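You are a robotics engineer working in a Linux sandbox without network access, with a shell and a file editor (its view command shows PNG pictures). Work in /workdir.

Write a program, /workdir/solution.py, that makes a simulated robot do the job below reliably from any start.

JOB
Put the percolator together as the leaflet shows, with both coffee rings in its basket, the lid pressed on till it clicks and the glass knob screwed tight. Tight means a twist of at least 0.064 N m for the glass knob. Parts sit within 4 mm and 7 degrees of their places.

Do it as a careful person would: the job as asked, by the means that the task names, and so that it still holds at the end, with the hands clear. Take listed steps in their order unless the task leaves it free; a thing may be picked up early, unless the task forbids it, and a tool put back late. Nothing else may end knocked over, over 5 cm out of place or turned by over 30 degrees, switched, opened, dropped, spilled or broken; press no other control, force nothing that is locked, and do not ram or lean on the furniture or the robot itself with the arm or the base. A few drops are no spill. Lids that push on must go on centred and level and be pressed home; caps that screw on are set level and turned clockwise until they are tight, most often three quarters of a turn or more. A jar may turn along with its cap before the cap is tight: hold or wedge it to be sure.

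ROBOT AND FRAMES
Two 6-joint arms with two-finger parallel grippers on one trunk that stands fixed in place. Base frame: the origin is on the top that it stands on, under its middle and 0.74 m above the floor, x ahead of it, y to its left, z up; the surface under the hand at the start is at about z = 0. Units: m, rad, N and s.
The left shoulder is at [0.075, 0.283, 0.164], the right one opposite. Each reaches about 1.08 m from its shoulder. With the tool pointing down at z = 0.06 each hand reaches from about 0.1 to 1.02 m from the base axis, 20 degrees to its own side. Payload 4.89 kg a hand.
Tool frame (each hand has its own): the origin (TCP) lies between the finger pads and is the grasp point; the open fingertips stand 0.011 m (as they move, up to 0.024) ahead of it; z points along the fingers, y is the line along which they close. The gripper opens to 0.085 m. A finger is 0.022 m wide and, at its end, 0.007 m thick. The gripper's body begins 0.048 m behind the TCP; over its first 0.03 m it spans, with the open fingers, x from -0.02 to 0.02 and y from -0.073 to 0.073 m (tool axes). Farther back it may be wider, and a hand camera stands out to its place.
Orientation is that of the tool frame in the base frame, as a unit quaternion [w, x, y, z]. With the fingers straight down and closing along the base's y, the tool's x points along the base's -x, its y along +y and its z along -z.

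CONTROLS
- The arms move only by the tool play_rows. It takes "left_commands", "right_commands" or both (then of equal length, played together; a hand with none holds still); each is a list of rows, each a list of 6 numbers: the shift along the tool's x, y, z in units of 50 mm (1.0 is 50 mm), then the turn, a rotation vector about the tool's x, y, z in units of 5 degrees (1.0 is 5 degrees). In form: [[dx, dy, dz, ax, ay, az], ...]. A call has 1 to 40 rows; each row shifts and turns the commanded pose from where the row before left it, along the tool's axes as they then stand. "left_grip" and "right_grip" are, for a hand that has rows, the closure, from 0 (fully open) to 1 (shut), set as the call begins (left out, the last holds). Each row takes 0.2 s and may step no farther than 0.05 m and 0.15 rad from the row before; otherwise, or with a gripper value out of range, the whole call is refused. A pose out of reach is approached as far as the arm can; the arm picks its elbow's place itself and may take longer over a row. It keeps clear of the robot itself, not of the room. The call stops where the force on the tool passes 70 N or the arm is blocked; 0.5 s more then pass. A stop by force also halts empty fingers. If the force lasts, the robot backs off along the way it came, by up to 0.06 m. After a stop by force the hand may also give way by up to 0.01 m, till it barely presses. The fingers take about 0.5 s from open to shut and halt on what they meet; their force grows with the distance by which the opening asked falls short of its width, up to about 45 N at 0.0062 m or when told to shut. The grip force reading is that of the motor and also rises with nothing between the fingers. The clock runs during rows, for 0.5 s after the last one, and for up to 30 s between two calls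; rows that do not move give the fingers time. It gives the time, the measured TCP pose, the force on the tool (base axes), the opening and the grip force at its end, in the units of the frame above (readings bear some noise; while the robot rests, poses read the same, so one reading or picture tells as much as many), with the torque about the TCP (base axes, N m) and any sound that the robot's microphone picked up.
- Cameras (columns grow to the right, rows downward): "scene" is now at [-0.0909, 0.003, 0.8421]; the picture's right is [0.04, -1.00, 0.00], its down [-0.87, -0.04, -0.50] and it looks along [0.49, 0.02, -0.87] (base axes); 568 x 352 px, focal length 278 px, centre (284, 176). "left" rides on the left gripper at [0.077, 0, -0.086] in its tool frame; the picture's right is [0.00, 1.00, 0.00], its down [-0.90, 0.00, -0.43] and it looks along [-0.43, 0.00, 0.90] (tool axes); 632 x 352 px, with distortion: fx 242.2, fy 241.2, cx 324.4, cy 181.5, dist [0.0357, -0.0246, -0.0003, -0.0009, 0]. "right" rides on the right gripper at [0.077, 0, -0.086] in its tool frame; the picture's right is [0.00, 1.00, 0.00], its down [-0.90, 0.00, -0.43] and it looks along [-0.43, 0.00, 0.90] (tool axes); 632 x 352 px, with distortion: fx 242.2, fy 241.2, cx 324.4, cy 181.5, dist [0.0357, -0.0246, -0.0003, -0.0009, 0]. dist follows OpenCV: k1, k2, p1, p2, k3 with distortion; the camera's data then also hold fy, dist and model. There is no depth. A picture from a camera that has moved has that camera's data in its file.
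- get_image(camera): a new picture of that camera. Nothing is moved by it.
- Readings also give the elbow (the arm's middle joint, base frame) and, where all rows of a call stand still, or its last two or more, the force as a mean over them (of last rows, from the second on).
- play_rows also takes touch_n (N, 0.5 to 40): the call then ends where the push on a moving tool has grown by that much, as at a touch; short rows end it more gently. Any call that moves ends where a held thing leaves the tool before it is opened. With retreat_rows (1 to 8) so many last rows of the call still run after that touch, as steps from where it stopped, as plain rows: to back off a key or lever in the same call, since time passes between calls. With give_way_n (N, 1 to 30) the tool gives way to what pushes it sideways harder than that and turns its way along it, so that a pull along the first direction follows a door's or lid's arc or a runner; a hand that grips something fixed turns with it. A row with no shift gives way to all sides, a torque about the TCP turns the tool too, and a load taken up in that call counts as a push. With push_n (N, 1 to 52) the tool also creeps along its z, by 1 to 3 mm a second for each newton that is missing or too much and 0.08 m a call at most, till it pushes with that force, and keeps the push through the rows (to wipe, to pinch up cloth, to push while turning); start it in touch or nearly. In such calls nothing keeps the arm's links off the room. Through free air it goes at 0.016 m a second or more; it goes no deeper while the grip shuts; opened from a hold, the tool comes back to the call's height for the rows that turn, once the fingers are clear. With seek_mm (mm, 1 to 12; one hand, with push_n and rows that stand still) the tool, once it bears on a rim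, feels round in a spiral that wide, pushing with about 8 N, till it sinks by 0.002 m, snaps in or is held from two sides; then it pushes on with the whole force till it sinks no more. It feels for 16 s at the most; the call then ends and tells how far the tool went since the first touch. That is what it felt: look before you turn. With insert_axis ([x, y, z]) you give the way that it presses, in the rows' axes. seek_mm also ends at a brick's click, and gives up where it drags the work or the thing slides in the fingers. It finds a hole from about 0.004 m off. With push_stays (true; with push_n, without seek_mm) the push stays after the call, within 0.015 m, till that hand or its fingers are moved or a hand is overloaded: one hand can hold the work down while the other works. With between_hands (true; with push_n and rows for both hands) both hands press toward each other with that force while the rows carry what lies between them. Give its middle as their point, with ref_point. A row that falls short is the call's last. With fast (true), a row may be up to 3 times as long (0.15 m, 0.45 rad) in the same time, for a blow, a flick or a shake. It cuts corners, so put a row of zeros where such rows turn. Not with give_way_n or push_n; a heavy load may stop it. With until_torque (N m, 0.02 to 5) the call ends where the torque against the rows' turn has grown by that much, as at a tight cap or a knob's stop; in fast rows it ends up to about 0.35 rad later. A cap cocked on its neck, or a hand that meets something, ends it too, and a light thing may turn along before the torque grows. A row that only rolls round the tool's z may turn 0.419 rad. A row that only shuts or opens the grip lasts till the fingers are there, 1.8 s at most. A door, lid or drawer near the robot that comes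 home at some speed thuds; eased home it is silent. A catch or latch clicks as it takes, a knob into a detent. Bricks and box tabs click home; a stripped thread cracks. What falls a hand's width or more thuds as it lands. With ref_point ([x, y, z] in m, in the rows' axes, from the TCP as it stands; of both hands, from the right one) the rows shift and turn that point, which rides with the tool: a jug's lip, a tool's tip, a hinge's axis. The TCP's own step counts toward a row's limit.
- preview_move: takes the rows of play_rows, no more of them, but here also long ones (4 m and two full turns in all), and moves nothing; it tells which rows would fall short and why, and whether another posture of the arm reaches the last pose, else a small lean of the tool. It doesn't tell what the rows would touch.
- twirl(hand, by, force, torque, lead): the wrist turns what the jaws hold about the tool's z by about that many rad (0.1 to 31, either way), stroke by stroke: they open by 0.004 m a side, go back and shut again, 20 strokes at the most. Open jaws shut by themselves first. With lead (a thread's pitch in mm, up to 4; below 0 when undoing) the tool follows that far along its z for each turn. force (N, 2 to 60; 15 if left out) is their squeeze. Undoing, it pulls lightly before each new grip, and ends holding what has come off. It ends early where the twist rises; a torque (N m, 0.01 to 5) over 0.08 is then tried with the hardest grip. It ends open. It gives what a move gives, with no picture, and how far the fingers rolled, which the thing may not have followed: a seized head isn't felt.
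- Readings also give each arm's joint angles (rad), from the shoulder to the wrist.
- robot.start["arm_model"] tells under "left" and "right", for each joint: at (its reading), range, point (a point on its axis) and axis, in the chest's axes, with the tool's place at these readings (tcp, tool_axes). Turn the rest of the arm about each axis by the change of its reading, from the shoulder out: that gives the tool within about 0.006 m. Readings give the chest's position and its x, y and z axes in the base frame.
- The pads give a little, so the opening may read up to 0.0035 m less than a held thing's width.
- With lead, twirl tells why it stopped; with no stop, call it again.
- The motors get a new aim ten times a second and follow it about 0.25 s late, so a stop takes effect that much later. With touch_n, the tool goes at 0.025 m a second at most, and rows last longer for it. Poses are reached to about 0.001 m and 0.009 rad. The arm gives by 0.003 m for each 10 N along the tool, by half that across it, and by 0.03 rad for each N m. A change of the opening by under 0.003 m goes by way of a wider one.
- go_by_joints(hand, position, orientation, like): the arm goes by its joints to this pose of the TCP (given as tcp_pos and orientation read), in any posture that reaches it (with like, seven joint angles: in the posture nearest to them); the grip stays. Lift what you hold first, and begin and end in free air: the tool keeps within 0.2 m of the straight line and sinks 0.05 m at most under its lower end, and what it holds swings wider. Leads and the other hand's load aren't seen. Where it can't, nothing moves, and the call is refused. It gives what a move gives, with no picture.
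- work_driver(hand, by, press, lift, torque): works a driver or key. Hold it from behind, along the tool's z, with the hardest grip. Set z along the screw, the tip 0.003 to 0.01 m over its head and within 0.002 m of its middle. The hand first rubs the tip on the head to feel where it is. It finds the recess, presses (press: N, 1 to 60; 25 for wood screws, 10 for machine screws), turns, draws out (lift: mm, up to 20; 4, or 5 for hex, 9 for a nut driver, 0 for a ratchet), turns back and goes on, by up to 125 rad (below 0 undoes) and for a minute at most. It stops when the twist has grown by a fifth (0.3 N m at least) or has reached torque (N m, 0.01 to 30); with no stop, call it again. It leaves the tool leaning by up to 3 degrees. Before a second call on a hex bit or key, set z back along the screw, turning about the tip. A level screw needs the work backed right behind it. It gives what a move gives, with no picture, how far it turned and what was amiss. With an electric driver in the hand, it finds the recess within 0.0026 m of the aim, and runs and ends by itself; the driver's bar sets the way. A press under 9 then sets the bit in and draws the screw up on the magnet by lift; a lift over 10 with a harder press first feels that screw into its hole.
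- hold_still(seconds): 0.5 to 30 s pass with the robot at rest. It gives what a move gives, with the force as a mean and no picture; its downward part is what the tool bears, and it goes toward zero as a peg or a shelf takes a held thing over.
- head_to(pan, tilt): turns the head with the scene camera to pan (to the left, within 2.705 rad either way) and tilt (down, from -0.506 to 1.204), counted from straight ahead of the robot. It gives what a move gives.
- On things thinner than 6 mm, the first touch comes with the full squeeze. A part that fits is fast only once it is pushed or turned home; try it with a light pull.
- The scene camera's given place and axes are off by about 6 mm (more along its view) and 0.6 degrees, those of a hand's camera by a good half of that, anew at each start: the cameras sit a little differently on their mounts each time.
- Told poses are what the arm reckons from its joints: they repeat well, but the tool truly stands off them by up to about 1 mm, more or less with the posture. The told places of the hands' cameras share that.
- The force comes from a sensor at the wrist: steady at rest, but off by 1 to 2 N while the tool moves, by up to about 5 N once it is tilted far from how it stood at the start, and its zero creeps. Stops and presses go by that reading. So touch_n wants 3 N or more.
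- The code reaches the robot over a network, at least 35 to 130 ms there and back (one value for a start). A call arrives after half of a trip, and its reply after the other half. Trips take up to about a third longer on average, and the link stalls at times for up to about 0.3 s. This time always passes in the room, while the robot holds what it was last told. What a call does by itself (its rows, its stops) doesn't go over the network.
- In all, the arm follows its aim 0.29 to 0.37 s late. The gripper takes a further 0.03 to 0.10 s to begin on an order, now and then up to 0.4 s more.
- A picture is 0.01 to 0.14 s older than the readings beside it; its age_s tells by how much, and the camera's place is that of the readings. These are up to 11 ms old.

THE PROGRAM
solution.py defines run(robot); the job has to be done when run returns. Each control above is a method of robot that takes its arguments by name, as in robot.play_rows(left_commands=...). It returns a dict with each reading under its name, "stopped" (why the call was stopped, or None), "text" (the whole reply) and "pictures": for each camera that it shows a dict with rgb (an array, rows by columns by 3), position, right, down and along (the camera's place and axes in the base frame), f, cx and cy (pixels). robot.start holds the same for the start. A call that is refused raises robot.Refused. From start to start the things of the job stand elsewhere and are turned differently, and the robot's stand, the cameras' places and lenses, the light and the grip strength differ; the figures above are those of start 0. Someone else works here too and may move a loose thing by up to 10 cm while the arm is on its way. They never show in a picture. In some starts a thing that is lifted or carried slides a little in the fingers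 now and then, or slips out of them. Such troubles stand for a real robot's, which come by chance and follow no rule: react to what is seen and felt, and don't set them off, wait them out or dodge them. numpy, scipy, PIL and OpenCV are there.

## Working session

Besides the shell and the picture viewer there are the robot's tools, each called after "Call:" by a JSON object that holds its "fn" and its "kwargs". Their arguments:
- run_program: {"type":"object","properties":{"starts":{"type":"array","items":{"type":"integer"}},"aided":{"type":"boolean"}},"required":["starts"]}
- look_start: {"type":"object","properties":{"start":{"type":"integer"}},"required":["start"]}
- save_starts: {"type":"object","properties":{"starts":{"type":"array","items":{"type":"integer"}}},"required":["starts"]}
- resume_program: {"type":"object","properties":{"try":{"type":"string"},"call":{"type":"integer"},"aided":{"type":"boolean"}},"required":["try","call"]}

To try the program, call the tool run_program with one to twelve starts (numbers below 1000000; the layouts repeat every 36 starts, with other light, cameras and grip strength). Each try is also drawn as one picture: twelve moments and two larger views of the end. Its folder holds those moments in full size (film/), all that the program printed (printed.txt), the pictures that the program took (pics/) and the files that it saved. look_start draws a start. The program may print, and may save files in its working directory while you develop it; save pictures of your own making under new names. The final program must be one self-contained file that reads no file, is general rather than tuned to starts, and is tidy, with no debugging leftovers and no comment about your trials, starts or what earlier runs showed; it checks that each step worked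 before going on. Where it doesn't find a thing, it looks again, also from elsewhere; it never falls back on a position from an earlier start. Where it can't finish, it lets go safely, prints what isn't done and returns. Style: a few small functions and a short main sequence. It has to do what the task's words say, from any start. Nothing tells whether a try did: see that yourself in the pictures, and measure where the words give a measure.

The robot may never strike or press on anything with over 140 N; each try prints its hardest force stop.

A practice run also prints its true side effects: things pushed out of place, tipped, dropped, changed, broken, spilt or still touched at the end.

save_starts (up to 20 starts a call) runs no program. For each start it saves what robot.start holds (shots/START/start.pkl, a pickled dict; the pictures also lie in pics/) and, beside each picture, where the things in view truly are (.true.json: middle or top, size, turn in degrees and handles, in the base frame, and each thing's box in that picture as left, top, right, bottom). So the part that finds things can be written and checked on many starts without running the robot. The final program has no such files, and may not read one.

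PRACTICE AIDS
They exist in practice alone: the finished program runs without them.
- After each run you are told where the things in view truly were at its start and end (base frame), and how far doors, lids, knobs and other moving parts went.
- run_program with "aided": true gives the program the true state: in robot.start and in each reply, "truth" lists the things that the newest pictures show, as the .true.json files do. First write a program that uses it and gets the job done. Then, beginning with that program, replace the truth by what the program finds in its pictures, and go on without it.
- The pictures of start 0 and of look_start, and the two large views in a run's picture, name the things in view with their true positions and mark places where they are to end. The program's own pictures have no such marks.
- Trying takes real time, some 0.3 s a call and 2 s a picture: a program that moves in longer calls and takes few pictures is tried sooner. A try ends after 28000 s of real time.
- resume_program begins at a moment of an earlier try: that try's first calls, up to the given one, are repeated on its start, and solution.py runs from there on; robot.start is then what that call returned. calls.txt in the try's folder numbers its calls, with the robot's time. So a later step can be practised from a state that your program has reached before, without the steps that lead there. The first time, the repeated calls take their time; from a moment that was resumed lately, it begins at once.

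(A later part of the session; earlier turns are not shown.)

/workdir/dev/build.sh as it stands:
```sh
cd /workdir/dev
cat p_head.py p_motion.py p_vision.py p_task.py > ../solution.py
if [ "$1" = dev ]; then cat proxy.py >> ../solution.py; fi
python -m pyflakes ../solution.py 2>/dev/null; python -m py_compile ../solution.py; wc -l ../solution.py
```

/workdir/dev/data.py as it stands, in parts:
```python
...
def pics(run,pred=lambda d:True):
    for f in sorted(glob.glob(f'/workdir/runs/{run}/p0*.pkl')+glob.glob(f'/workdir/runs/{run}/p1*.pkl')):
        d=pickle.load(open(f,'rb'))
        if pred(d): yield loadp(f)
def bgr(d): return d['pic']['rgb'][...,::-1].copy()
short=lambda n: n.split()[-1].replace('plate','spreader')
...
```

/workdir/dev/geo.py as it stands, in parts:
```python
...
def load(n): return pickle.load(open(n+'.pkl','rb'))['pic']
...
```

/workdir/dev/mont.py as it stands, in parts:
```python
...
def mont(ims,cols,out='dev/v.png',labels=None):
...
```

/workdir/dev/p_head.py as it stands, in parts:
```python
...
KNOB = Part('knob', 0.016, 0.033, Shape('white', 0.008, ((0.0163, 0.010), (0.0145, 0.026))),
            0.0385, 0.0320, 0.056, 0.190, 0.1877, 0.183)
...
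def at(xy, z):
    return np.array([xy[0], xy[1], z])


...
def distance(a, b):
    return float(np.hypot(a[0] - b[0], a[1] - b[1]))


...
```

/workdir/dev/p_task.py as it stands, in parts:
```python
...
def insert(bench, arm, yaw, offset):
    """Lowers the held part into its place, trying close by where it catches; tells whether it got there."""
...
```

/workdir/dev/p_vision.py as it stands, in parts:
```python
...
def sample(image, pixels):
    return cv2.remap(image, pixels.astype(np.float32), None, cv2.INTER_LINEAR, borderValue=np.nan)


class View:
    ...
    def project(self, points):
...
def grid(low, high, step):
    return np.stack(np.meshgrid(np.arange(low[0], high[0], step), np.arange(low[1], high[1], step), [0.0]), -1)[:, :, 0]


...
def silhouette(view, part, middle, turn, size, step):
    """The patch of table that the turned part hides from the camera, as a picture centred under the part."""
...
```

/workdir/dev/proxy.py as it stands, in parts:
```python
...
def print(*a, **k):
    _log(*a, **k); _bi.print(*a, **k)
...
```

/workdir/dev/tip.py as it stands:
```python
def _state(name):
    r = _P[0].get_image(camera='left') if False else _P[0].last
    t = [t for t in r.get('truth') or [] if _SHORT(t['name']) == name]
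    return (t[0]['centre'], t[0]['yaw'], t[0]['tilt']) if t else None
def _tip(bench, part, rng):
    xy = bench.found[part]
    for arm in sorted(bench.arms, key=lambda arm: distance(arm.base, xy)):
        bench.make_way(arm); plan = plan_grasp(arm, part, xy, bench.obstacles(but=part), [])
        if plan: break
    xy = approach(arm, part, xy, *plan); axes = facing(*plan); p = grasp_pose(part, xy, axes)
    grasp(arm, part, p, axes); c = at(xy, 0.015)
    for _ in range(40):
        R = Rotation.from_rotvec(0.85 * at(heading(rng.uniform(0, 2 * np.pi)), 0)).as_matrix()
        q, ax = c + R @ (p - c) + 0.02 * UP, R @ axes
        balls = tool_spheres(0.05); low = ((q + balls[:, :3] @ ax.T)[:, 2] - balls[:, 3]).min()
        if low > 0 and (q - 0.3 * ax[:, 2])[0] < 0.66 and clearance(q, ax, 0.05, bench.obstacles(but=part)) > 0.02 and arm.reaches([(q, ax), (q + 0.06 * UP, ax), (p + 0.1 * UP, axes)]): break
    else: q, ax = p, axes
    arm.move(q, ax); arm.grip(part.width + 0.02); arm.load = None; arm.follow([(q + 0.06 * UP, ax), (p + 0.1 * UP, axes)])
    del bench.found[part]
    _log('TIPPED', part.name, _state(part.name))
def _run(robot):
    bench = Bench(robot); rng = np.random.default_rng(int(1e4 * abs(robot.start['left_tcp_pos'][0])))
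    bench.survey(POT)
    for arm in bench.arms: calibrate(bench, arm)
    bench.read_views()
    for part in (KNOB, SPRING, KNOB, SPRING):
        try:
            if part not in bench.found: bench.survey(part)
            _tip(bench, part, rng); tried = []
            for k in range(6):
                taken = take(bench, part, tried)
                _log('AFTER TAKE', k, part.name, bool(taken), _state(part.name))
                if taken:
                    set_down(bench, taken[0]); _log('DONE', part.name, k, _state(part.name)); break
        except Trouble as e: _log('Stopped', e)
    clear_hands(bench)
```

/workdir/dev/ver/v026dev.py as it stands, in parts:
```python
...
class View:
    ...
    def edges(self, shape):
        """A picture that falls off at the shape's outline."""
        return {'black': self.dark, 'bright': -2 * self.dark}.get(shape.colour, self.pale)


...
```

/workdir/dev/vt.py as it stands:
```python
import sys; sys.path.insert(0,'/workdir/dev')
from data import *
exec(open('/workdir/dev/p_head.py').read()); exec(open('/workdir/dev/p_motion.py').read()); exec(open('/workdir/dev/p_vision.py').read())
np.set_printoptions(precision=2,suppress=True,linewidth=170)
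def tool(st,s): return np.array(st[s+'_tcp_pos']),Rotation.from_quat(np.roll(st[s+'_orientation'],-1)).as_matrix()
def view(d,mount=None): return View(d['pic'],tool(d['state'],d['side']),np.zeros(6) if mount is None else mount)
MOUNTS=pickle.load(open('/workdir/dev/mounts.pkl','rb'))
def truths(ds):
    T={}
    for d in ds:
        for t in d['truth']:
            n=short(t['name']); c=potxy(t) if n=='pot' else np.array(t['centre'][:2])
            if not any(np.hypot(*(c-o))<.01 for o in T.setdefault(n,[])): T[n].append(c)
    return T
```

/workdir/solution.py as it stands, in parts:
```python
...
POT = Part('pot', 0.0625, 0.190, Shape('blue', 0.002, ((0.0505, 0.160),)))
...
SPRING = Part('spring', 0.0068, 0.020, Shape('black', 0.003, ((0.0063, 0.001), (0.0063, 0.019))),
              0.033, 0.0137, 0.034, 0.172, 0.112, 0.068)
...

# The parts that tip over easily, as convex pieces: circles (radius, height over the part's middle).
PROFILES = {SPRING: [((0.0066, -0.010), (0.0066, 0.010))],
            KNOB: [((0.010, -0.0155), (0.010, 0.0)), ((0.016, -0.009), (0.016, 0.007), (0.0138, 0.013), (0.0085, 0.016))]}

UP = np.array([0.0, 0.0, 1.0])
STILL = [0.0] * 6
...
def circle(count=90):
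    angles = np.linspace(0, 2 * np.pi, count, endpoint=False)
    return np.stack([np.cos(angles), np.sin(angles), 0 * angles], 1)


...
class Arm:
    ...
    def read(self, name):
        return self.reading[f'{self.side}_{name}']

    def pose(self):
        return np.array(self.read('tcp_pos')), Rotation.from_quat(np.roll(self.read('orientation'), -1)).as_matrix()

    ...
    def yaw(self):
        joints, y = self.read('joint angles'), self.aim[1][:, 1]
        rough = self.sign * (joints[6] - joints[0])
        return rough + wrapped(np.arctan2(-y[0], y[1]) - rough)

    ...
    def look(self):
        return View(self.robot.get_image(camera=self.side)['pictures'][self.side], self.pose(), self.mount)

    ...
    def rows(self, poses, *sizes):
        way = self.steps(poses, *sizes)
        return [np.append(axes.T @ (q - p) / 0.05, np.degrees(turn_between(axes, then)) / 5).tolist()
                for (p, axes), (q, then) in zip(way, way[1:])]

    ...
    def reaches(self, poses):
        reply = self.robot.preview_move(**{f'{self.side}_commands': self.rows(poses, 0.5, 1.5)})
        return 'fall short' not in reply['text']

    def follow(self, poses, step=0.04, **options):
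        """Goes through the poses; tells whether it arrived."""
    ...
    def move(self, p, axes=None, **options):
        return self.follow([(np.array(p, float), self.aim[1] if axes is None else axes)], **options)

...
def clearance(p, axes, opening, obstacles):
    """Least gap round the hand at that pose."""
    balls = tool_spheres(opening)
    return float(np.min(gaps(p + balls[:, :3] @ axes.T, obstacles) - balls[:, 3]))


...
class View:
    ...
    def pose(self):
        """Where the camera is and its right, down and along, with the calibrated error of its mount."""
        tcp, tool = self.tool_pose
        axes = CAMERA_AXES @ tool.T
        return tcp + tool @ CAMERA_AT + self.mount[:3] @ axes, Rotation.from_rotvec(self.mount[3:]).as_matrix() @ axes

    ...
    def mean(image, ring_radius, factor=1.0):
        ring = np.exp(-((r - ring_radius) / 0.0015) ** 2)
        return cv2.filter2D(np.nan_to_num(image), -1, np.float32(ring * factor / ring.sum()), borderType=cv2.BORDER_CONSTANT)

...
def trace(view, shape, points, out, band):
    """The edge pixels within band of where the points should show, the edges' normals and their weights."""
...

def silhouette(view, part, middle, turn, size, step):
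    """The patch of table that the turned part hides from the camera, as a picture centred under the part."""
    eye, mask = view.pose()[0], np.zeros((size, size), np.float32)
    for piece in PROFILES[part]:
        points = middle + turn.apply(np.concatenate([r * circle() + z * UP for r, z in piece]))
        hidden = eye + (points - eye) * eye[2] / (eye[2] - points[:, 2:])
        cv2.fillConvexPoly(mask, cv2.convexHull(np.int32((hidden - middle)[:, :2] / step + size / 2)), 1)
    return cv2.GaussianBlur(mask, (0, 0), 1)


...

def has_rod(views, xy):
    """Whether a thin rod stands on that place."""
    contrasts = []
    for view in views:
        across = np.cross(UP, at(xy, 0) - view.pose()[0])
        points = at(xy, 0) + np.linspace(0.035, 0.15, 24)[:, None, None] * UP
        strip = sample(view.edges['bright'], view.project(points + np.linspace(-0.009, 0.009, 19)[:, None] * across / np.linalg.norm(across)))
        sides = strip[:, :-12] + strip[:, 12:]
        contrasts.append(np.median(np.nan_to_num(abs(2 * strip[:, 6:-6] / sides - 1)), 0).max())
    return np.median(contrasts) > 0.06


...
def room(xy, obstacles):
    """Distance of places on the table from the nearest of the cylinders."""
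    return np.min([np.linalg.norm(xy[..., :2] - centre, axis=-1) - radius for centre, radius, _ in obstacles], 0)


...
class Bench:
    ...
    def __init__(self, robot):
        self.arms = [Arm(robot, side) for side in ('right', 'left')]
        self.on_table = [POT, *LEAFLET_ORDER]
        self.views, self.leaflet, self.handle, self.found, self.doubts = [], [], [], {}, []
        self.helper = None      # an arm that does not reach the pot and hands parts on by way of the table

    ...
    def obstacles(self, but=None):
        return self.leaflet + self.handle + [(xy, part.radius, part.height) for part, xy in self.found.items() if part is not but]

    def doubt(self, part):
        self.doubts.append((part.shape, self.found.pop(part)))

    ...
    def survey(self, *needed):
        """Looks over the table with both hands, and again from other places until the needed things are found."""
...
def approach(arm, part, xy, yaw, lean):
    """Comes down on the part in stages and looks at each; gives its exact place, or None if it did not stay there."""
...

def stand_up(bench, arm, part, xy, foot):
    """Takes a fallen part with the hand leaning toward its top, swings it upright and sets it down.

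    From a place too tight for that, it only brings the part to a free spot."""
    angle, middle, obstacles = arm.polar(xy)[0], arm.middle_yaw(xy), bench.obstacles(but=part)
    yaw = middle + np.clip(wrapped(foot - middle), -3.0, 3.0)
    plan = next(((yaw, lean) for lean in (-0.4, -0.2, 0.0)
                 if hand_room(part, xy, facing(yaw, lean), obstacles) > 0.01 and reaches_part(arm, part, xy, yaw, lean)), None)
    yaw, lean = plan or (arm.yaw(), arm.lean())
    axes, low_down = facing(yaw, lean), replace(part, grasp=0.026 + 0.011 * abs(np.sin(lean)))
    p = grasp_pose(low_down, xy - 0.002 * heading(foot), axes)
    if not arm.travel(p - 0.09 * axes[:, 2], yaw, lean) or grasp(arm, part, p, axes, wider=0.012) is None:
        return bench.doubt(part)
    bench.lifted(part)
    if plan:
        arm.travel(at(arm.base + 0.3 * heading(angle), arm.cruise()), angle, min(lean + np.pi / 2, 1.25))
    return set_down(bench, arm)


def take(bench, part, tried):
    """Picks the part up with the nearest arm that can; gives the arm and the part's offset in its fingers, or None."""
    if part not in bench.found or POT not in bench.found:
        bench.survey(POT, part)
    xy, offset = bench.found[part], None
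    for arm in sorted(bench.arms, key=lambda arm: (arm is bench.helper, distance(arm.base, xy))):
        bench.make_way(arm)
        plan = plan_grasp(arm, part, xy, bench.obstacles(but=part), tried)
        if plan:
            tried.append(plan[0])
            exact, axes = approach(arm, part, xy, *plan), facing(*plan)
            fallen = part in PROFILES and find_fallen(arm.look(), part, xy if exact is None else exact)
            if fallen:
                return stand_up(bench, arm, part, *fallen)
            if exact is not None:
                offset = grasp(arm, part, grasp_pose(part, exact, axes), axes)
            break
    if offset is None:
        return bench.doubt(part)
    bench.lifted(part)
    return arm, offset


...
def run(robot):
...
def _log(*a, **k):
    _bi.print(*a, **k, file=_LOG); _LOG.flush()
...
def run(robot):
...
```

Call:
{"fn": "run_program", "kwargs": {"starts": [96,36,20,26], "aided": true}}

```text
start 96: the program ran to its end; ended at 896 s after 492 calls; force stops 0; side effects: none; picture: runs/036_start96/film.png
truly, at the start (base frame, m): percolator pot middle [0.348, 0.074, 0.08], turned 167.0 degrees; pump stem middle [0.18, 0.085, 0.084], turned 87.0 degrees; basket spring middle [0.359, 0.235, 0.01], turned -23.0 degrees; coffee basket middle [0.469, 0.399, 0.027], turned 172.0 degrees; coffee filter ring middle [0.29, 0.229, 0.011], turned 58.0 degrees; coffee filter ring middle [0.358, 0.46, 0.011], turned -114.0 degrees; spreader plate middle [0.12, -0.055, 0.011], turned 24.0 degrees; percolator lid middle [0.344, -0.199, 0.019], turned 98.0 degrees; glass knob middle [0.052, -0.243, 0.016], turned 67.0 degrees; percolator leaflet middle [0.579, 0.021, 0.133], turned -89.0 degrees
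truly, at the end (base frame, m): percolator pot middle [0.348, 0.074, 0.08], turned 167.0 degrees; pump stem middle [0.18, 0.085, 0.084], turned 87.0 degrees; basket spring middle [0.38, 0.24, 0.01], turned -18.0 degrees; coffee basket middle [0.469, 0.399, 0.027], turned 172.0 degrees; coffee filter ring middle [0.29, 0.229, 0.011], turned 58.0 degrees; coffee filter ring middle [0.358, 0.46, 0.011], turned -114.0 degrees; spreader plate middle [0.12, -0.055, 0.011], turned 24.0 degrees; percolator lid middle [0.344, -0.199, 0.019], turned 98.0 degrees; glass knob middle [0.34, -0.34, 0.016], turned 140.0 degrees; percolator leaflet middle [0.579, 0.021, 0.133], turned -89.0 degrees

start 36: the program ran to its end; ended at 839 s after 447 calls; force stops 0; side effects: none; picture: runs/036_start36/film.png
truly, at the start (base frame, m): percolator pot middle [0.324, 0.0, 0.08], turned 176.0 degrees; pump stem middle [0.236, 0.218, 0.084], turned -51.0 degrees; basket spring middle [0.3, 0.338, 0.01], turned -118.0 degrees; coffee basket middle [0.526, 0.391, 0.027], turned 126.0 degrees; coffee filter ring middle [0.379, 0.289, 0.011], turned -6.0 degrees; coffee filter ring middle [0.363, 0.408, 0.011], turned 131.0 degrees; spreader plate middle [0.233, -0.173, 0.011], turned 100.0 degrees; percolator lid middle [0.353, -0.285, 0.019], turned -84.0 degrees; glass knob middle [0.486, -0.155, 0.016], turned -150.0 degrees; percolator leaflet middle [0.65, 0.0, 0.133], turned -84.0 degrees
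truly, at the end (base frame, m):

start 20: the program crashed; ended at 633 s after 379 calls; force stops 0; side effects: none; picture: runs/036_start20/film.png
truly, at the start (base frame, m): percolator pot middle [0.272, -0.13, 0.08], turned -168.0 degrees; pump stem middle [0.353, 0.103, 0.084], turned 167.0 degrees; basket spring middle [0.261, 0.281, 0.01], turned -12.0 degrees; coffee basket middle [0.16, 0.144, 0.027], turned 119.0 degrees; coffee filter ring middle [0.454, 0.183, 0.011], turned 11.0 degrees; coffee filter ring middle [0.341, 0.23, 0.011], turned 40.0 degrees; spreader plate middle [0.45, -0.112, 0.011], turned 153.0 degrees; percolator lid middle [0.357, -0.451, 0.019], turned 166.0 degrees; glass knob middle [0.223, -0.328, 0.016], turned -9.0 degrees; percolator leaflet middle [0.653, 0.025, 0.133], turned -92.0 degrees
truly, at the end (base frame, m): percolator pot middle [0.272, -0.13, 0.08], turned -168.0 degrees; pump stem middle [0.353, 0.103, 0.084], turned 167.0 degrees; basket spring middle [0.423, 0.405, 0.01], turned -53.0 degrees; coffee basket middle [0.16, 0.144, 0.027], turned 119.0 degrees; coffee filter ring middle [0.454, 0.183, 0.011], turned 11.0 degrees; coffee filter ring middle [0.341, 0.23, 0.011], turned 40.0 degrees; spreader plate middle [0.45, -0.112, 0.011], turned 153.0 degrees; percolator lid middle [0.357, -0.451, 0.019], turned 166.0 degrees; glass knob middle [0.339, -0.32, 0.016], turned -164.0 degrees; iron bar middle [0.3, 0.665, 0.012], turned -2.0 degrees
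Traceback (most recent call last):
  File "solution.py", line 1003, in run
    _run(p)
    ~~~~^^^
  File "solution.py", line 1038, in _run
    _tip(bench, part, rng); tried = []
    ~~~~^^^^^^^^^^^^^^^^^^
  File "solution.py", line 1019, in _tip
    xy = approach(arm, part, xy, *plan); axes = facing(*plan); p = grasp_pose(part, xy, axes)
                                                                   ~~~~~~~~~~^^^^^^^^^^^^^^^^
  File "solution.py", line 260, in grasp_pose
    return at(xy, part.grasp - 0.022) - 0.022 * axes[:, 2]
           ~~^^^^^^^^^^^^^^^^^^^^^^^^
  File "solution.py", line 83, in at
    return np.array([xy[0], xy[1], z])
                     ~~^^^
TypeError: 'NoneType' object is not subscriptable

start 26: the program ran to its end; ended at 798 s after 460 calls; force stops 0; side effects: none; picture: runs/036_start26/film.png
truly, at the start (base frame, m): percolator pot middle [0.31, -0.045, 0.08], turned -142.0 degrees; pump stem middle [0.303, 0.158, 0.084], turned 87.0 degrees; coffee basket middle [0.412, 0.125, 0.027], turned 92.0 degrees; coffee filter ring middle [0.192, 0.118, 0.011], turned 174.0 degrees; coffee filter ring middle [0.084, 0.214, 0.011], turned 173.0 degrees; spreader plate middle [0.105, -0.166, 0.011], turned 120.0 degrees; percolator lid middle [0.346, -0.283, 0.019], turned -116.0 degrees; glass knob middle [0.249, -0.398, 0.016], turned -42.0 degrees; percolator leaflet middle [0.602, -0.055, 0.133], turned -87.0 degrees
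truly, at the end (base frame, m): percolator pot middle [0.31, -0.045, 0.08], turned -142.0 degrees; pump stem middle [0.303, 0.158, 0.084], turned 87.0 degrees; basket spring middle [0.34, 0.341, 0.01], turned -152.0 degrees; coffee basket middle [0.412, 0.125, 0.027], turned 92.0 degrees; coffee filter ring middle [0.192, 0.118, 0.011], turned 174.0 degrees; coffee filter ring middle [0.084, 0.214, 0.011], turned 173.0 degrees; spreader plate middle [0.105, -0.166, 0.011], turned 120.0 degrees; percolator lid middle [0.346, -0.283, 0.019], turned -116.0 degrees; glass knob middle [0.359, -0.417, 0.018], turned -90.0 degrees; percolator leaflet middle [0.602, -0.055, 0.133], turned -87.0 degrees
```

```bash
cd /workdir; for d in $(ls -d runs/036_*); do echo $d; grep -E "TIPPED|AFTER TAKE.*False|DONE|Stopped|Error|find_fallen.*\(|passed|blocked" $d/log.txt | cut -c1-120; done
```

```text
runs/036_start20
TIPPED knob ([0.188, -0.334, 0.018], -89.0, 46)
DONE knob 0 ([0.339, -0.33, 0.018], -104.0, 47)
TIPPED spring ([0.241, 0.289, 0.006], 48.0, 90)
#232 find_fallen spring -> ([0.2413, 0.2891], 2.443)
AFTER TAKE 0 spring False ([0.359, 0.38, 0.01], -52.0, 180)
DONE spring 1 ([0.36, 0.38, 0.01], -58.0, 180)
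TIPPED knob ([0.331, -0.357, 0.016], 157.0, 90)
#326 find_fallen knob -> ([0.3311, -0.3569], 1.222)
AFTER TAKE 0 knob False ([0.191, -0.507, 0.016], 143.0, 0)
DONE knob 1 ([0.339, -0.32, 0.016], -164.0, 0)
TypeError: 'NoneType' object is not subscriptable
runs/036_start26
TIPPED knob ([0.252, -0.4, 0.016], -49.0, 0)
DONE knob 0 ([0.36, -0.42, 0.016], -54.0, 0)
TIPPED spring ([0.249, 0.343, 0.006], -22.0, 90)
#228 find_fallen spring -> ([0.2494, 0.3427], 1.222)
AFTER TAKE 0 spring False ([0.339, 0.341, 0.006], -17.0, 90)
#256 find_fallen spring -> ([0.339, 0.3412], 1.222)
AFTER TAKE 1 spring False ([0.346, 0.339, 0.01], -106.0, 0)
DONE spring 2 ([0.34, 0.34, 0.01], -105.0, 0)
TIPPED knob ([0.368, -0.407, 0.018], -86.0, 46)
DONE knob 0 ([0.359, -0.417, 0.018], -90.0, 46)
TIPPED spring ([0.352, 0.323, 0.006], -94.0, 90)
#416 find_fallen spring -> ([0.3512, 0.3225], 0)
AFTER TAKE 0 spring False ([0.347, 0.337, 0.01], -150.0, 180)
DONE spring 1 ([0.34, 0.341, 0.01], -152.0, 180)
runs/036_start36
TIPPED knob ([0.495, -0.137, 0.018], -156.0, 46)
#149 find_fallen knob -> ([0.4966, -0.1366], 0.8727)
AFTER TAKE 0 knob False ([0.383, -0.416, 0.016], 22.0, 180)
AFTER TAKE 1 knob False ([0.383, -0.416, 0.016], 22.0, 180)
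DONE knob 2 ([0.38, -0.417, 0.016], 21.0, 180)
TIPPED spring ([0.303, 0.338, 0.006], -78.0, 90)
#272 find_fallen spring -> ([0.3027, 0.3388], 0.1745)
AFTER TAKE 0 spring False ([0.228, 0.482, 0.01], -24.0, 180)
DONE spring 1 ([0.42, 0.48, 0.01], -35.0, 180)
TIPPED knob ([0.367, -0.388, 0.016], 24.0, 90)
DONE knob 0 ([0.363, -0.42, 0.016], 18.0, 90)
TIPPED spring ([0.42, 0.468, 0.01], -23.0, 180)
DONE spring 0 None
runs/036_start96
TIPPED knob ([0.08, -0.26, 0.016], 57.0, 90)
#152 find_fallen knob -> ([0.0802, -0.2599], 2.618)
AFTER TAKE 0 knob False ([0.199, -0.162, 0.015], 36.0, 90)
#180 find_fallen knob -> ([0.1992, -0.1623], 2.269)
AFTER TAKE 1 knob False ([0.368, -0.338, 0.016], -59.0, 0)
DONE knob 2 ([0.36, -0.34, 0.016], -59.0, 0)
TIPPED spring ([0.354, 0.21, 0.01], -13.0, 0)
DONE spring 0 ([0.38, 0.24, 0.01], -6.0, 0)
TIPPED knob ([0.38, -0.339, 0.016], -132.0, 90)
#341 find_fallen knob -> ([0.3797, -0.3387], 2.443)
AFTER TAKE 0 knob False ([0.379, -0.334, 0.016], -134.0, 90)
#384 find_fallen knob -> ([0.3782, -0.3339], 2.443)
AFTER TAKE 1 knob False ([0.348, -0.338, 0.016], 140.0, 0)
DONE knob 2 ([0.34, -0.34, 0.016], 140.0, 0)
TIPPED spring ([0.372, 0.231, 0.01], -15.0, 0)
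DONE spring 0 ([0.38, 0.24, 0.01], -18.0, 0)
```

```bash
cd /workdir
cat > dev/f6.py <<'EOF'
import sys,time,collections; sys.path.insert(0,'/workdir/dev')
from vt import *; from mont import mont
def inflow_of(view,part,xy,step,size,reach,KK):
    places = grid(xy - reach - size * step / 2, xy + reach + size * step / 2, step)
    gy, gx = np.gradient(sample(view.edges[part.shape.colour], view.project(places)))
    gx, gy = np.nan_to_num([gx, gy] / np.sqrt(gx * gx + gy * gy + KK))
    return -np.gradient(gx, axis=1) - np.gradient(gy, axis=0)
def maps(view,part,xy,KK=4):
    step,size,reach=.0003,300,.006
    f=inflow_of(view,part,xy,step,size,reach,KK); out={}
    for tilt,h in ((0,.0165),(46,.018),(90,.016),(180,.016)):
        for a in ([0] if tilt in (0,180) else range(0,360,10)):
            m=silhouette(view,part,at(xy,h),Rotation.from_euler('yz',[-tilt,a],degrees=True),size,step)
            out[tilt,a]=cv2.matchTemplate(f,m,cv2.TM_CCORR)/np.hypot(*np.gradient(m)).sum()
    return out
def tell(M):
    s=''
    for tilt in (0,46,90,180):
        k=max((k for k in M if k[0]==tilt),key=lambda k:M[k].max()); s+=f' {tilt}:{M[k].max():.2f}'+(f'@{k[1]:<3}' if tilt in (46,90) else '')
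    return s
if __name__=='__main__':
  ims=[]
  for r in sys.argv[1:]:
    ds=list(pics(r,lambda d:'approach>look' in d['where'] or 'take>look' in d['where']))
    for i,d in enumerate(ds):
        t=[t for t in d['truth'] if short(t['name'])=='knob']
        if not t or 'take>look' not in d['where']: continue
        t=t[0]; v=view(d,d['mount']); xy=np.array(t['centre'][:2])
        if distance(xy,v.tool_pose[0])>.08: continue
        print(d['file'][-18:-4],'tilt',t['tilt'],'yaw',t['yaw'],'z %.2f'%v.tool_pose[0][2],tell(maps(v,KNOB,xy)))
        if t['tilt']>5:
            u=v.project(np.array(t['centre'])).astype(int); ims.append(cv2.resize(cv2.getRectSubPix(bgr(d),(90,90),tuple(map(float,u))),(200,200),interpolation=cv2.INTER_CUBIC))
  mont(ims,6)
EOF
python dev/f6.py '036_*'
```

```text
_start20/p0155 tilt 46 yaw -89.0 z 0.07  0:0.75 46:0.87@0   90:0.76@180 180:0.77
_start20/p0326 tilt 90 yaw 157.0 z 0.08  0:0.66 46:0.76@300 90:0.89@70  180:0.71
_start20/p0356 tilt 0 yaw 143.0 z 0.07  0:0.62 46:0.46@230 90:0.47@230 180:0.55
_start26/p0151 tilt 0 yaw -49.0 z 0.08  0:0.87 46:0.58@350 90:0.67@40  180:0.85
_start26/p0350 tilt 46 yaw -86.0 z 0.08  0:0.79 46:0.87@190 90:0.83@180 180:0.78
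_start36/p0149 tilt 46 yaw -156.0 z 0.08  0:0.76 46:0.86@250 90:0.83@230 180:0.77
_start36/p0173 tilt 180 yaw 22.0 z 0.22  0:0.71 46:0.61@330 90:0.63@270 180:0.70
_start36/p0205 tilt 180 yaw 22.0 z 0.08  0:0.63 46:0.69@280 90:0.62@290 180:0.70
_start36/p0367 tilt 90 yaw 24.0 z 0.08  0:0.74 46:0.77@300 90:0.76@110 180:0.74
_start96/p0152 tilt 90 yaw 57.0 z 0.07  0:0.86 46:0.78@320 90:0.92@150 180:0.86
_start96/p0180 tilt 90 yaw 36.0 z 0.08  0:0.62 46:0.71@10  90:0.85@130 180:0.68
_start96/p0208 tilt 0 yaw -59.0 z 0.08  0:0.90 46:0.89@320 90:0.85@330 180:0.90
_start96/p0341 tilt 90 yaw -132.0 z 0.08  0:0.81 46:0.88@330 90:0.90@140 180:0.81
_start96/p0384 tilt 90 yaw -134.0 z 0.08  0:0.64 46:0.74@80  90:0.85@140 180:0.71
_start96/p0412 tilt 0 yaw 140.0 z 0.08  0:0.87 46:0.85@290 90:0.81@290 180:0.87
```

View /workdir/dev/v.png

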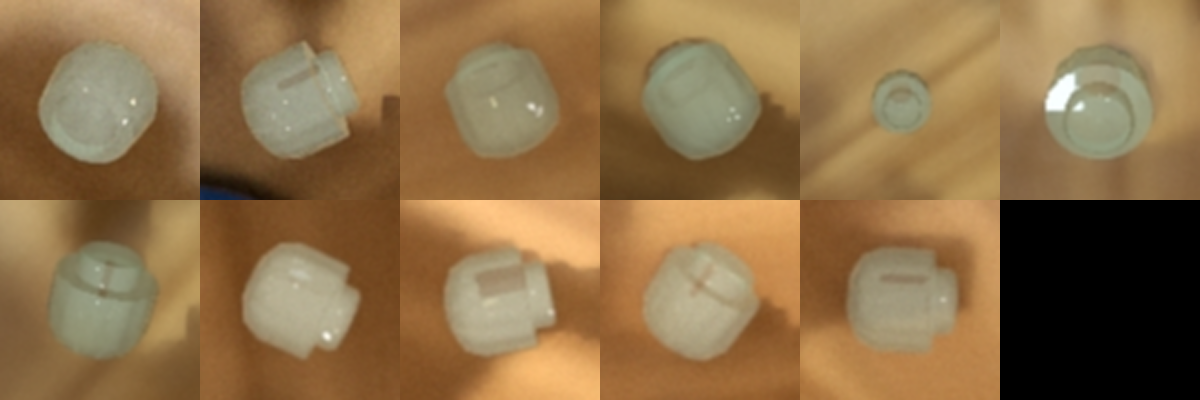

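```bash
cd /workdir; python - <<'EOF'
def sub(f, a, b):
    s = open(f).read(); assert s.count(a) == 1, (f, a, s.count(a)); open(f, 'w').write(s.replace(a, b))
H, M, V, T = (f'dev/p_{n}.py' for n in ('head', 'motion', 'vision', 'task'))
sub(H, '''# The parts that tip over easily, as convex pieces: circles (radius, height over the part's middle).
''', '''# The parts that tip over easily: their convex pieces as circles (radius, height over the middle), and the tilts they can rest at.
''')
sub(H, '''(0.0085, 0.016))]}
''', '''(0.0085, 0.016))]}
TILTS = {SPRING: (np.pi / 2,), KNOB: (0.8, np.pi / 2, np.pi)}
''')
s = open(V).read()
a, b = s.index('def silhouette('), s.index('def has_rod(')
s = s[:a] + '''def silhouette(view, pieces, corner, size, step):
    """The patch of table that convex pieces, given as points, hide from the camera."""
    eye, mask = view.pose()[0], np.zeros((size, size), np.float32)
    for points in pieces:
        hidden = eye + (points - eye) * eye[2] / (eye[2] - points[:, 2:])
        cv2.fillConvexPoly(mask, cv2.convexHull(np.int32((hidden[:, :2] - corner) / step + 0.5)), 1)
    return cv2.GaussianBlur(mask, (0, 0), 1)


def find_fallen(views, part, xy):
    """The middle of a part that has fallen over near xy, its tilt and the angle in which its foot points; None if it stands."""
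    step, size, reach, inflows = 0.0003, 300, 0.012, []
    corner, far_corner = xy - size * step / 2, xy + size * step / 2
    for view in views:
        gy, gx = np.gradient(sample(view.edges[part.shape.colour], view.project(grid(corner - reach, far_corner + reach, step))))
        gx, gy = np.nan_to_num([gx, gy] / np.sqrt(gx * gx + gy * gy + 4))
        inflows.append(-np.gradient(gx, axis=1) - np.gradient(gy, axis=0))

    def fit(tilt, foot):
        turn = Rotation.from_euler('yz', [-tilt, foot])
        pieces = [turn.apply(np.concatenate([r * circle() + z * UP for r, z in piece])) for piece in PROFILES[part]]
        middle = at(xy, -np.concatenate(pieces)[:, 2].min())
        masks = [silhouette(view, [middle + piece for piece in pieces], corner, size, step) for view in views]
        scores = [cv2.matchTemplate(inflow, mask, cv2.TM_CCORR) / np.hypot(*np.gradient(mask)).sum() for inflow, mask in zip(inflows, masks)]
        _, score, _, cell = cv2.minMaxLoc(np.mean(scores, 0))
        return score, xy - reach + step * np.array(cell), tilt, foot

    score, *pose = max((fit(*way) for way in product(TILTS[part], np.radians(np.arange(0, 360, 15)))), key=lambda fit: fit[0])
    return pose if score > max(0.4, fit(0, 0)[0] + 0.02) else None


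''' + s[b:]
open(V, 'w').write(s)
sub(T, "def stand_up(bench, arm, part, xy, foot):", '''def look_round(bench, arm, part):
    """Pictures from where the hand stands and from those places beside it that have room."""
    (p, axes), views = arm.aim, [arm.look()]
    for ahead, aside in ((0.05, 0.09), (0.07, 0.0), (0.05, -0.09)):
        q = p + Rotation.from_euler('z', arm.yaw()).apply([ahead, aside, 0.015])
        if clearance(q, axes, part.gap, bench.obstacles()) > 0.015 and arm.reaches([(q, axes), (p, axes)]) and arm.move(q):
            views.append(arm.look())
            arm.move(p, axes)
    return views


def stand_up(bench, arm, part, xy, tilt, foot):''')
sub(T, "min(lean + np.pi / 2, 1.25))", "min(lean + min(tilt, np.pi / 2), 1.25))")
sub(T, '''            fallen = part in PROFILES and find_fallen(arm.look(), part, xy if exact is None else exact)
''', '''            fallen = part in bench.lost and part in PROFILES and find_fallen(look_round(bench, arm, part), part, xy)
''')
sub(T, '''    if part not in bench.found or POT not in bench.found:
        bench.survey(POT, part)
''', '''    if part not in bench.found:
        bench.lost.add(part)
    if part not in bench.found or POT not in bench.found:
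        bench.survey(POT, part)
''')
sub(T, '''        self.helper = None ''', '''        self.lost = set()       # parts that had to be looked for again and may have fallen over
        self.helper = None ''')
s=open('dev/tip.py').read()
s=s.replace("(KNOB, SPRING, KNOB, SPRING)","(KNOB,) * 6").replace("    del bench.found[part]\n","    bench.lost.add(part); t = _state(part.name)\n    if t: bench.found[part] = np.array(t[0][:2]) + rng.normal(0, .002, 2)\n    else: del bench.found[part]\n")
s=s.replace("    xy = approach(arm, part, xy, *plan); axes","    xy = approach(arm, part, xy, *plan)\n    if xy is None: return bench.doubt(part)\n    axes").replace("0.85 * at","rng.uniform(0.7, 1.0) * at").replace("+ 0.02 * UP, R @","+ rng.uniform(0.015, 0.04) * UP, R @")
open('dev/tip.py','w').write(s)
EOF
sh dev/build.sh dev; cat dev/tip.py >> solution.py
```

```text
1026 ../solution.py
```

Call:
{"fn": "run_program", "kwargs": {"starts": [96,0,20,26], "aided": true}}

```text
start 96: the program ran to its end; ended at 203 s after 202 calls; force stops 0; side effects: none; picture: runs/037_start96/film.png
truly, at the start (base frame, m): percolator pot middle [0.348, 0.074, 0.08], turned 167.0 degrees; pump stem middle [0.18, 0.085, 0.084], turned 87.0 degrees; basket spring middle [0.359, 0.235, 0.01], turned -23.0 degrees; coffee basket middle [0.469, 0.399, 0.027], turned 172.0 degrees; coffee filter ring middle [0.29, 0.229, 0.011], turned 58.0 degrees; coffee filter ring middle [0.358, 0.46, 0.011], turned -114.0 degrees; spreader plate middle [0.12, -0.055, 0.011], turned 24.0 degrees; percolator lid middle [0.344, -0.199, 0.019], turned 98.0 degrees; glass knob middle [0.052, -0.243, 0.016], turned 67.0 degrees; percolator leaflet middle [0.579, 0.021, 0.133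], turned -89.0 degrees
truly, at the end (base frame, m): percolator pot middle [0.348, 0.074, 0.08], turned 167.0 degrees; pump stem middle [0.18, 0.085, 0.084], turned 87.0 degrees; basket spring middle [0.359, 0.235, 0.01], turned -23.0 degrees; coffee basket middle [0.469, 0.399, 0.027], turned 172.0 degrees; coffee filter ring middle [0.29, 0.229, 0.011], turned 58.0 degrees; coffee filter ring middle [0.358, 0.46, 0.011], turned -114.0 degrees; spreader plate middle [0.12, -0.055, 0.011], turned 24.0 degrees; glass knob middle [0.057, -0.271, 0.016], turned 17.0 degrees; percolator leaflet middle [0.579, 0.021, 0.133], turned -89.0 degrees
The right hand is not clear: the right arm cannot get out of the way

start 0: the program ran to its end; ended at 983 s after 641 calls; force stops 0; side effects: none; picture: runs/037_start0/film.png
truly, at the start (base frame, m): percolator pot middle [0.324, 0.0, 0.08], turned 176.0 degrees; pump stem middle [0.236, 0.218, 0.084], turned -51.0 degrees; coffee basket middle [0.526, 0.391, 0.027], turned 126.0 degrees; coffee filter ring middle [0.379, 0.289, 0.011], turned -6.0 degrees; coffee filter ring middle [0.363, 0.408, 0.011], turned 131.0 degrees; spreader plate middle [0.233, -0.173, 0.011], turned 100.0 degrees; percolator lid middle [0.353, -0.285, 0.019], turned -84.0 degrees; glass knob middle [0.486, -0.155, 0.016], turned -150.0 degrees; percolator leaflet middle [0.65, 0.0, 0.133], turned -84.0 degrees
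truly, at the end (base frame, m): percolator pot middle [0.324, 0.0, 0.08], turned 176.0 degrees; pump stem middle [0.236, 0.218, 0.084], turned -51.0 degrees; basket spring middle [0.3, 0.338, 0.01], turned -118.0 degrees; coffee basket middle [0.526, 0.391, 0.027], turned 126.0 degrees; coffee filter ring middle [0.379, 0.289, 0.011], turned -6.0 degrees; coffee filter ring middle [0.363, 0.408, 0.011], turned 131.0 degrees; spreader plate middle [0.233, -0.173, 0.011], turned 100.0 degrees; percolator lid middle [0.353, -0.285, 0.019], turned -84.0 degrees; glass knob middle [0.34, -0.501, 0.016], turned 1.0 degrees
truly, parts that move: brown gift box left inner wall turns from 90 (shut) to 0 (open) degrees: 0 at the start, 0 to 0 on the way, 0 at the end; brown gift box left wall top turns from 90 (shut) to 0 (open) degrees: 0 at the start, 0 to 0 on the way, 0 at the end

start 20: the program ran to its end; ended at 990 s after 672 calls; force stops 0; side effects: none; picture: runs/037_start20/film.png
truly, at the start (base frame, m): percolator pot middle [0.272, -0.13, 0.08], turned -168.0 degrees; pump stem middle [0.353, 0.103, 0.084], turned 167.0 degrees; basket spring middle [0.261, 0.281, 0.01], turned -12.0 degrees; coffee basket middle [0.16, 0.144, 0.027], turned 119.0 degrees; coffee filter ring middle [0.454, 0.183, 0.011], turned 11.0 degrees; coffee filter ring middle [0.341, 0.23, 0.011], turned 40.0 degrees; spreader plate middle [0.45, -0.112, 0.011], turned 153.0 degrees; percolator lid middle [0.357, -0.451, 0.019], turned 166.0 degrees; glass knob middle [0.223, -0.328, 0.016], turned -9.0 degrees; percolator leaflet middle [0.653, 0.025, 0.133], turned -92.0 degrees
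truly, at the end (base frame, m): percolator pot middle [0.272, -0.13, 0.08], turned -168.0 degrees; pump stem middle [0.353, 0.103, 0.084], turned 167.0 degrees; basket spring middle [0.261, 0.281, 0.01], turned -12.0 degrees; coffee basket middle [0.16, 0.144, 0.027], turned 119.0 degrees; coffee filter ring middle [0.454, 0.183, 0.011], turned 11.0 degrees; coffee filter ring middle [0.341, 0.23, 0.011], turned 40.0 degrees; spreader plate middle [0.45, -0.112, 0.011], turned 153.0 degrees; percolator lid middle [0.357, -0.451, 0.019], turned 166.0 degrees; glass knob middle [0.38, -0.32, 0.016], turned 93.0 degrees

start 26: the program ran to its end; ended at 772 s after 520 calls; force stops 0; side effects: none; picture: runs/037_start26/film.png
truly, at the start (base frame, m): percolator pot middle [0.31, -0.045, 0.08], turned -142.0 degrees; pump stem middle [0.303, 0.158, 0.084], turned 87.0 degrees; coffee basket middle [0.412, 0.125, 0.027], turned 92.0 degrees; coffee filter ring middle [0.192, 0.118, 0.011], turned 174.0 degrees; coffee filter ring middle [0.084, 0.214, 0.011], turned 173.0 degrees; spreader plate middle [0.105, -0.166, 0.011], turned 120.0 degrees; percolator lid middle [0.346, -0.283, 0.019], turned -116.0 degrees; glass knob middle [0.249, -0.398, 0.016], turned -42.0 degrees; percolator leaflet middle [0.602, -0.055, 0.133], turned -87.0 degrees
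truly, at the end (base frame, m): percolator pot middle [0.31, -0.045, 0.08], turned -142.0 degrees; pump stem middle [0.303, 0.158, 0.084], turned 87.0 degrees; basket spring middle [0.259, 0.367, 0.01], turned -18.0 degrees; coffee basket middle [0.412, 0.125, 0.027], turned 92.0 degrees; coffee filter ring middle [0.192, 0.118, 0.011], turned 174.0 degrees; coffee filter ring middle [0.084, 0.214, 0.011], turned 173.0 degrees; spreader plate middle [0.105, -0.166, 0.011], turned 120.0 degrees; percolator lid middle [0.346, -0.283, 0.019], turned -116.0 degrees; glass knob middle [0.36, -0.42, 0.016], turned -159.0 degrees; percolator leaflet middle [0.602, -0.055, 0.133], turned -87.0 degrees
```

```bash
cd /workdir; for d in $(ls -d runs/037_*); do echo $d; grep -E "TIPPED|AFTER TAKE.*False|DONE|Stopped|Error|find_fallen.*\(|passed|blocked" $d/log.txt | sed -E 's/ knob//; s/AFTER TAKE/A/; s/#[0-9]+ find_fallen -> \(\[[^]]*\],/F/; s/\(\[([^,]*), ([^,]*), [^]]*\],/\1 \2/; s/False //; s/TIPPED/\nT/' | cut -c1-90 | tr '\n' '|' | sed 's/||/\n/g'; echo; done
```

```text
runs/037_start0
|T 0.501 -0.157 -151.0, 0)|DONE 0 0.459 -0.161 -149.0, 0)
T 0.468 -0.131 157.0, 90)|F 0.8, 0.7854)|A 0 0.425 -0.168 167.0, 90)|F 1.571, 4.451)|A 1 0.368 -0.419 -15.0, 0)|DONE 2 0.36 -0.42 -15.0, 0)
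T 0.371 -0.431 44.0, 90)|F 1.571, 2.356)|A 0 0.367 -0.441 -143.0, 0)|A 1 0.418 -0.521 -143.0, 0)|DONE 2 0.42 -0.5 -140.0, 0)
T 0.42 -0.529 176.0, 90)|F 1.571, 1.571)|A 0 0.346 -0.503 119.0, 0)|DONE 1 0.34 -0.5 120.0, 0)
T 0.338 -0.502 135.0, 46)|F 0.8, 1.833)|A 0 0.348 -0.503 6.0, 0)|DONE 1 0.34 -0.499 5.0, 0)
T 0.341 -0.497 1.0, 0)|DONE 0 0.34 -0.501 1.0, 0)|
runs/037_start20
|T 0.221 -0.331 -18.0, 0)|DONE 0 0.339 -0.32 -26.0, 0)
T 0.34 -0.32 -26.0, 46)|F 0.8, 3.142)|A 0 0.348 -0.321 -91.0, 90)|F 1.571, 3.142)|A 1 0.387 -0.338 179.0, 0)|DONE 2 0.38 -0.319 -178.0, 0)
T 0.397 -0.321 -107.0, 90)|F 1.571, 2.88)|A 0 0.387 -0.337 29.0, 0)|DONE 1 0.38 -0.319 33.0, 0)
T 0.398 -0.329 105.0, 90)|F 1.571, 3.403)|A 0 0.389 -0.338 -95.0, 0)|DONE 1 0.381 -0.319 -91.0, 0)
T 0.39 -0.347 59.0, 90)|F 1.571, 2.618)|A 0 0.396 -0.336 -147.0, 0)|DONE 1 0.4 -0.319 -145.0, 0)
T 0.414 -0.327 -124.0, 90)|F 1.571, 2.618)|A 0 0.388 -0.338 89.0, 0)|DONE 1 0.38 -0.32 93.0, 0)|
runs/037_start26
DONE 0 0.36 -0.42 -41.0, 0)
T 0.355 -0.417 -63.0, 0)|DONE 0 0.36 -0.42 -64.0, 0)
T 0.354 -0.419 -77.0, 0)|DONE 0 0.36 -0.42 -77.0, 0)
T 0.353 -0.415 -107.0, 0)|DONE 0 0.36 -0.42 -107.0, 0)
T 0.359 -0.391 158.0, 90)|F 1.571, 4.451)|A 0 0.369 -0.42 -25.0, 0)|DONE 1 0.36 -0.42 -25.0, 0)
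T 0.363 -0.425 -28.0, 46)|F 0.8, 2.094)|A 0 0.368 -0.42 -158.0, 0)|DONE 1 0.36 -0.42 -159.0, 0)|
runs/037_start96
|T 0.057 -0.271 17.0, 90)|Stopped the right arm cannot get out of the way|Stopped the right arm cannot get out of the way|Stopped the right arm cannot get out of the way|Stopped the right arm cannot get out of the way|Stopped the right arm cannot get out of the way|Stopped the right arm cannot get out of the way|
```

```bash
cd /workdir; cp solution.py dev/ver/v037tip.py; python - <<'EOF'
import pickle,sys,re
sys.path.insert(0,'dev')
from data import short
def dump(run,a,b,pat=''):
    print(run)
    for e in pickle.load(open(f'runs/{run}/trace.pkl','rb')):
        if a<=e['n']<=b and re.search(pat,e['where']):
            r=e['r']; s=e['side']; print(e['n'],e['where'][-22:],r[s+'_tcp_pos'],r[s+'_opening'],r[s+'_joint angles'] if run.endswith('96') else '',(r['stopped'] or '').split('): ')[-1][:20],[(t['centre'],t['yaw'],t['tilt']) for t in r.get('truth') or [] if short(t['name'])=='knob'])
dump('037_start96',126,198,'_tip>(move|follow)|_tip$|take')
L=open('runs/037_start20/log.txt').read()
n=int(re.search(r'#(\d+) find_fallen knob -> \(',L)[1]); dump('037_start20',n,n+30,'grip|feel|up>travel')
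L=open('runs/037_start0/log.txt').read()
n=int(re.search(r'#(\d+) find_fallen knob -> \(',L)[1]); dump('037_start0',n-16,n,'look_round|feel'); print(n)
EOF
grep -E "plan_grasp|see appr" runs/037_start96/log.txt | cut -c1-110
```

```text
037_start96
136 run>take>make_way>park [0.0692, -0.2333, 0.0995] 0.0525 [0.571, -0.035, 0.0, 2.393, 1.339, 1.496, -1.215]  [([0.057, -0.271, 0.016], 17.0, 90)]
037_start20
192 n>take>stand_up>travel [0.3835, -0.3199, 0.3159] 0.056   [([0.34, -0.32, 0.018], -26.0, 46)]
193 n>take>stand_up>travel [0.3834, -0.3192, 0.1131] 0.056   [([0.34, -0.32, 0.018], -26.0, 46)]
198 and_up>grasp>feel>move [0.3496, -0.3193, 0.0289] 0.056   [([0.34, -0.32, 0.018], -26.0, 46)]
199 ke>stand_up>grasp>grip [0.3495, -0.3192, 0.0291] 0.0314   [([0.339, -0.319, 0.018], -25.0, 46)]
201 ke>stand_up>grasp>grip [0.3498, -0.3195, 0.059] 0.0563   [([0.348, -0.321, 0.016], -91.0, 90)]
037_start0
154 n>_tip>grasp>feel>move [0.4595, -0.1611, 0.0387] 0.0569   [([0.459, -0.161, 0.016], -149.0, 0)]
166 ake>approach>feel>move [0.4674, -0.1319, 0.1291] 0.0569   [([0.468, -0.131, 0.016], 157.0, 90)]
168 ake>approach>feel>move [0.4677, -0.1316, 0.0797] 0.0569   [([0.468, -0.131, 0.016], 157.0, 90)]
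170
#98 plan_grasp right knob -> (1.614, 0.25)
   #102 see approach knob h 0.212 s 0.93 q 0.83 shift 1.5 err [0.4, 0.2] z 0.0 tilt 0
   #104 see approach knob h 0.125 s 0.93 q 0.80 shift 0.7 err [-0.3, 0.2] z 0.0 tilt 0
   #106 see approach knob h 0.075 s 0.88 q 0.80 shift 0.3 err [-0.0, 0.4] z 0.0 tilt 0
#135 plan_grasp right knob -> None
#148 plan_grasp right knob -> None
#161 plan_grasp right knob -> None
#174 plan_grasp right knob -> None
#187 plan_grasp right knob -> None
#200 plan_grasp right knob -> None
```

```bash
cd /workdir; python - <<'EOF'
s=open('dev/tip.py').read()
s=s[:s.index('def _run(robot):')]
s=s.replace("arm.reaches([(q, ax), (q + 0.06 * UP, ax), (p + 0.1 * UP, axes)])","'fall short' not in arm.robot.preview_move(**{f'{arm.side}_commands': arm.rows([(q, ax), (q + 0.04 * UP, ax), (p + 0.07 * UP, axes)], 0.03)})['text']")
s=s.replace("arm.follow([(q + 0.06 * UP, ax), (p + 0.1 * UP, axes)])","arm.follow([(q + 0.04 * UP, ax), (p + 0.07 * UP, axes)])").replace("rng.uniform(0.7, 1.0)","rng.uniform(0.9, 1.1)")
a,b=s.index("    bench.lost.add(part)"),s.index("    _log('TIPPED'")
s=s[:a]+"    del bench.found[part]\n"+s[b:]
s+='''_fit, _stand, _flip = fit_part, stand_up, []
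def stand_up(bench, arm, part, xy, tilt, foot):
    wrong = part is KNOB and tilt > 1.5 and _flip and _flip.pop()
    r = _stand(bench, arm, part, xy, tilt, foot + (np.pi if wrong else 0))
    _log('AFTER TAKE', 'WRONG' if wrong else '', part.name, False, _state(part.name))
    return r
def fit_part(bench, part):
    rng = np.random.default_rng(int(1e4 * abs(bench.arms[0].robot.start['left_tcp_pos'][0])))
    if part in (SPRING, KNOB) and part in bench.found:
        if part is KNOB and rng.random() < 0.5: _flip.extend([True])
        _tip(bench, part, rng)
    _fit(bench, part)
'''
open('dev/tip2.py','w').write(s)
EOF
sh dev/build.sh dev; cat dev/tip2.py >> solution.py
cat > dev/tiprep.sh <<'EOF'
for d in $(ls -d /workdir/runs/$1_*); do echo -n "${d##*/} "; grep -E "TIPPED|AFTER TAKE.*False|Stopped|Error|find_fallen|passed|blocked|left the tool|put together" $d/log.txt | sed -E 's/AFTER TAKE/A/; s/#[0-9]+ find_fallen [a-z]+ -> (\(\[[^]]*\],)?/F/; s/\(\[([^,]*), ([^,]*), [^]]*\],/\1 \2/; s/False //; s/TIPPED/T/; s/.*left the tool.*/SLIP/; s/The percolator is put together./OK/' | cut -c1-90 | tr '\n' '|'; echo; done
EOF
```

```text
1026 ../solution.py
```

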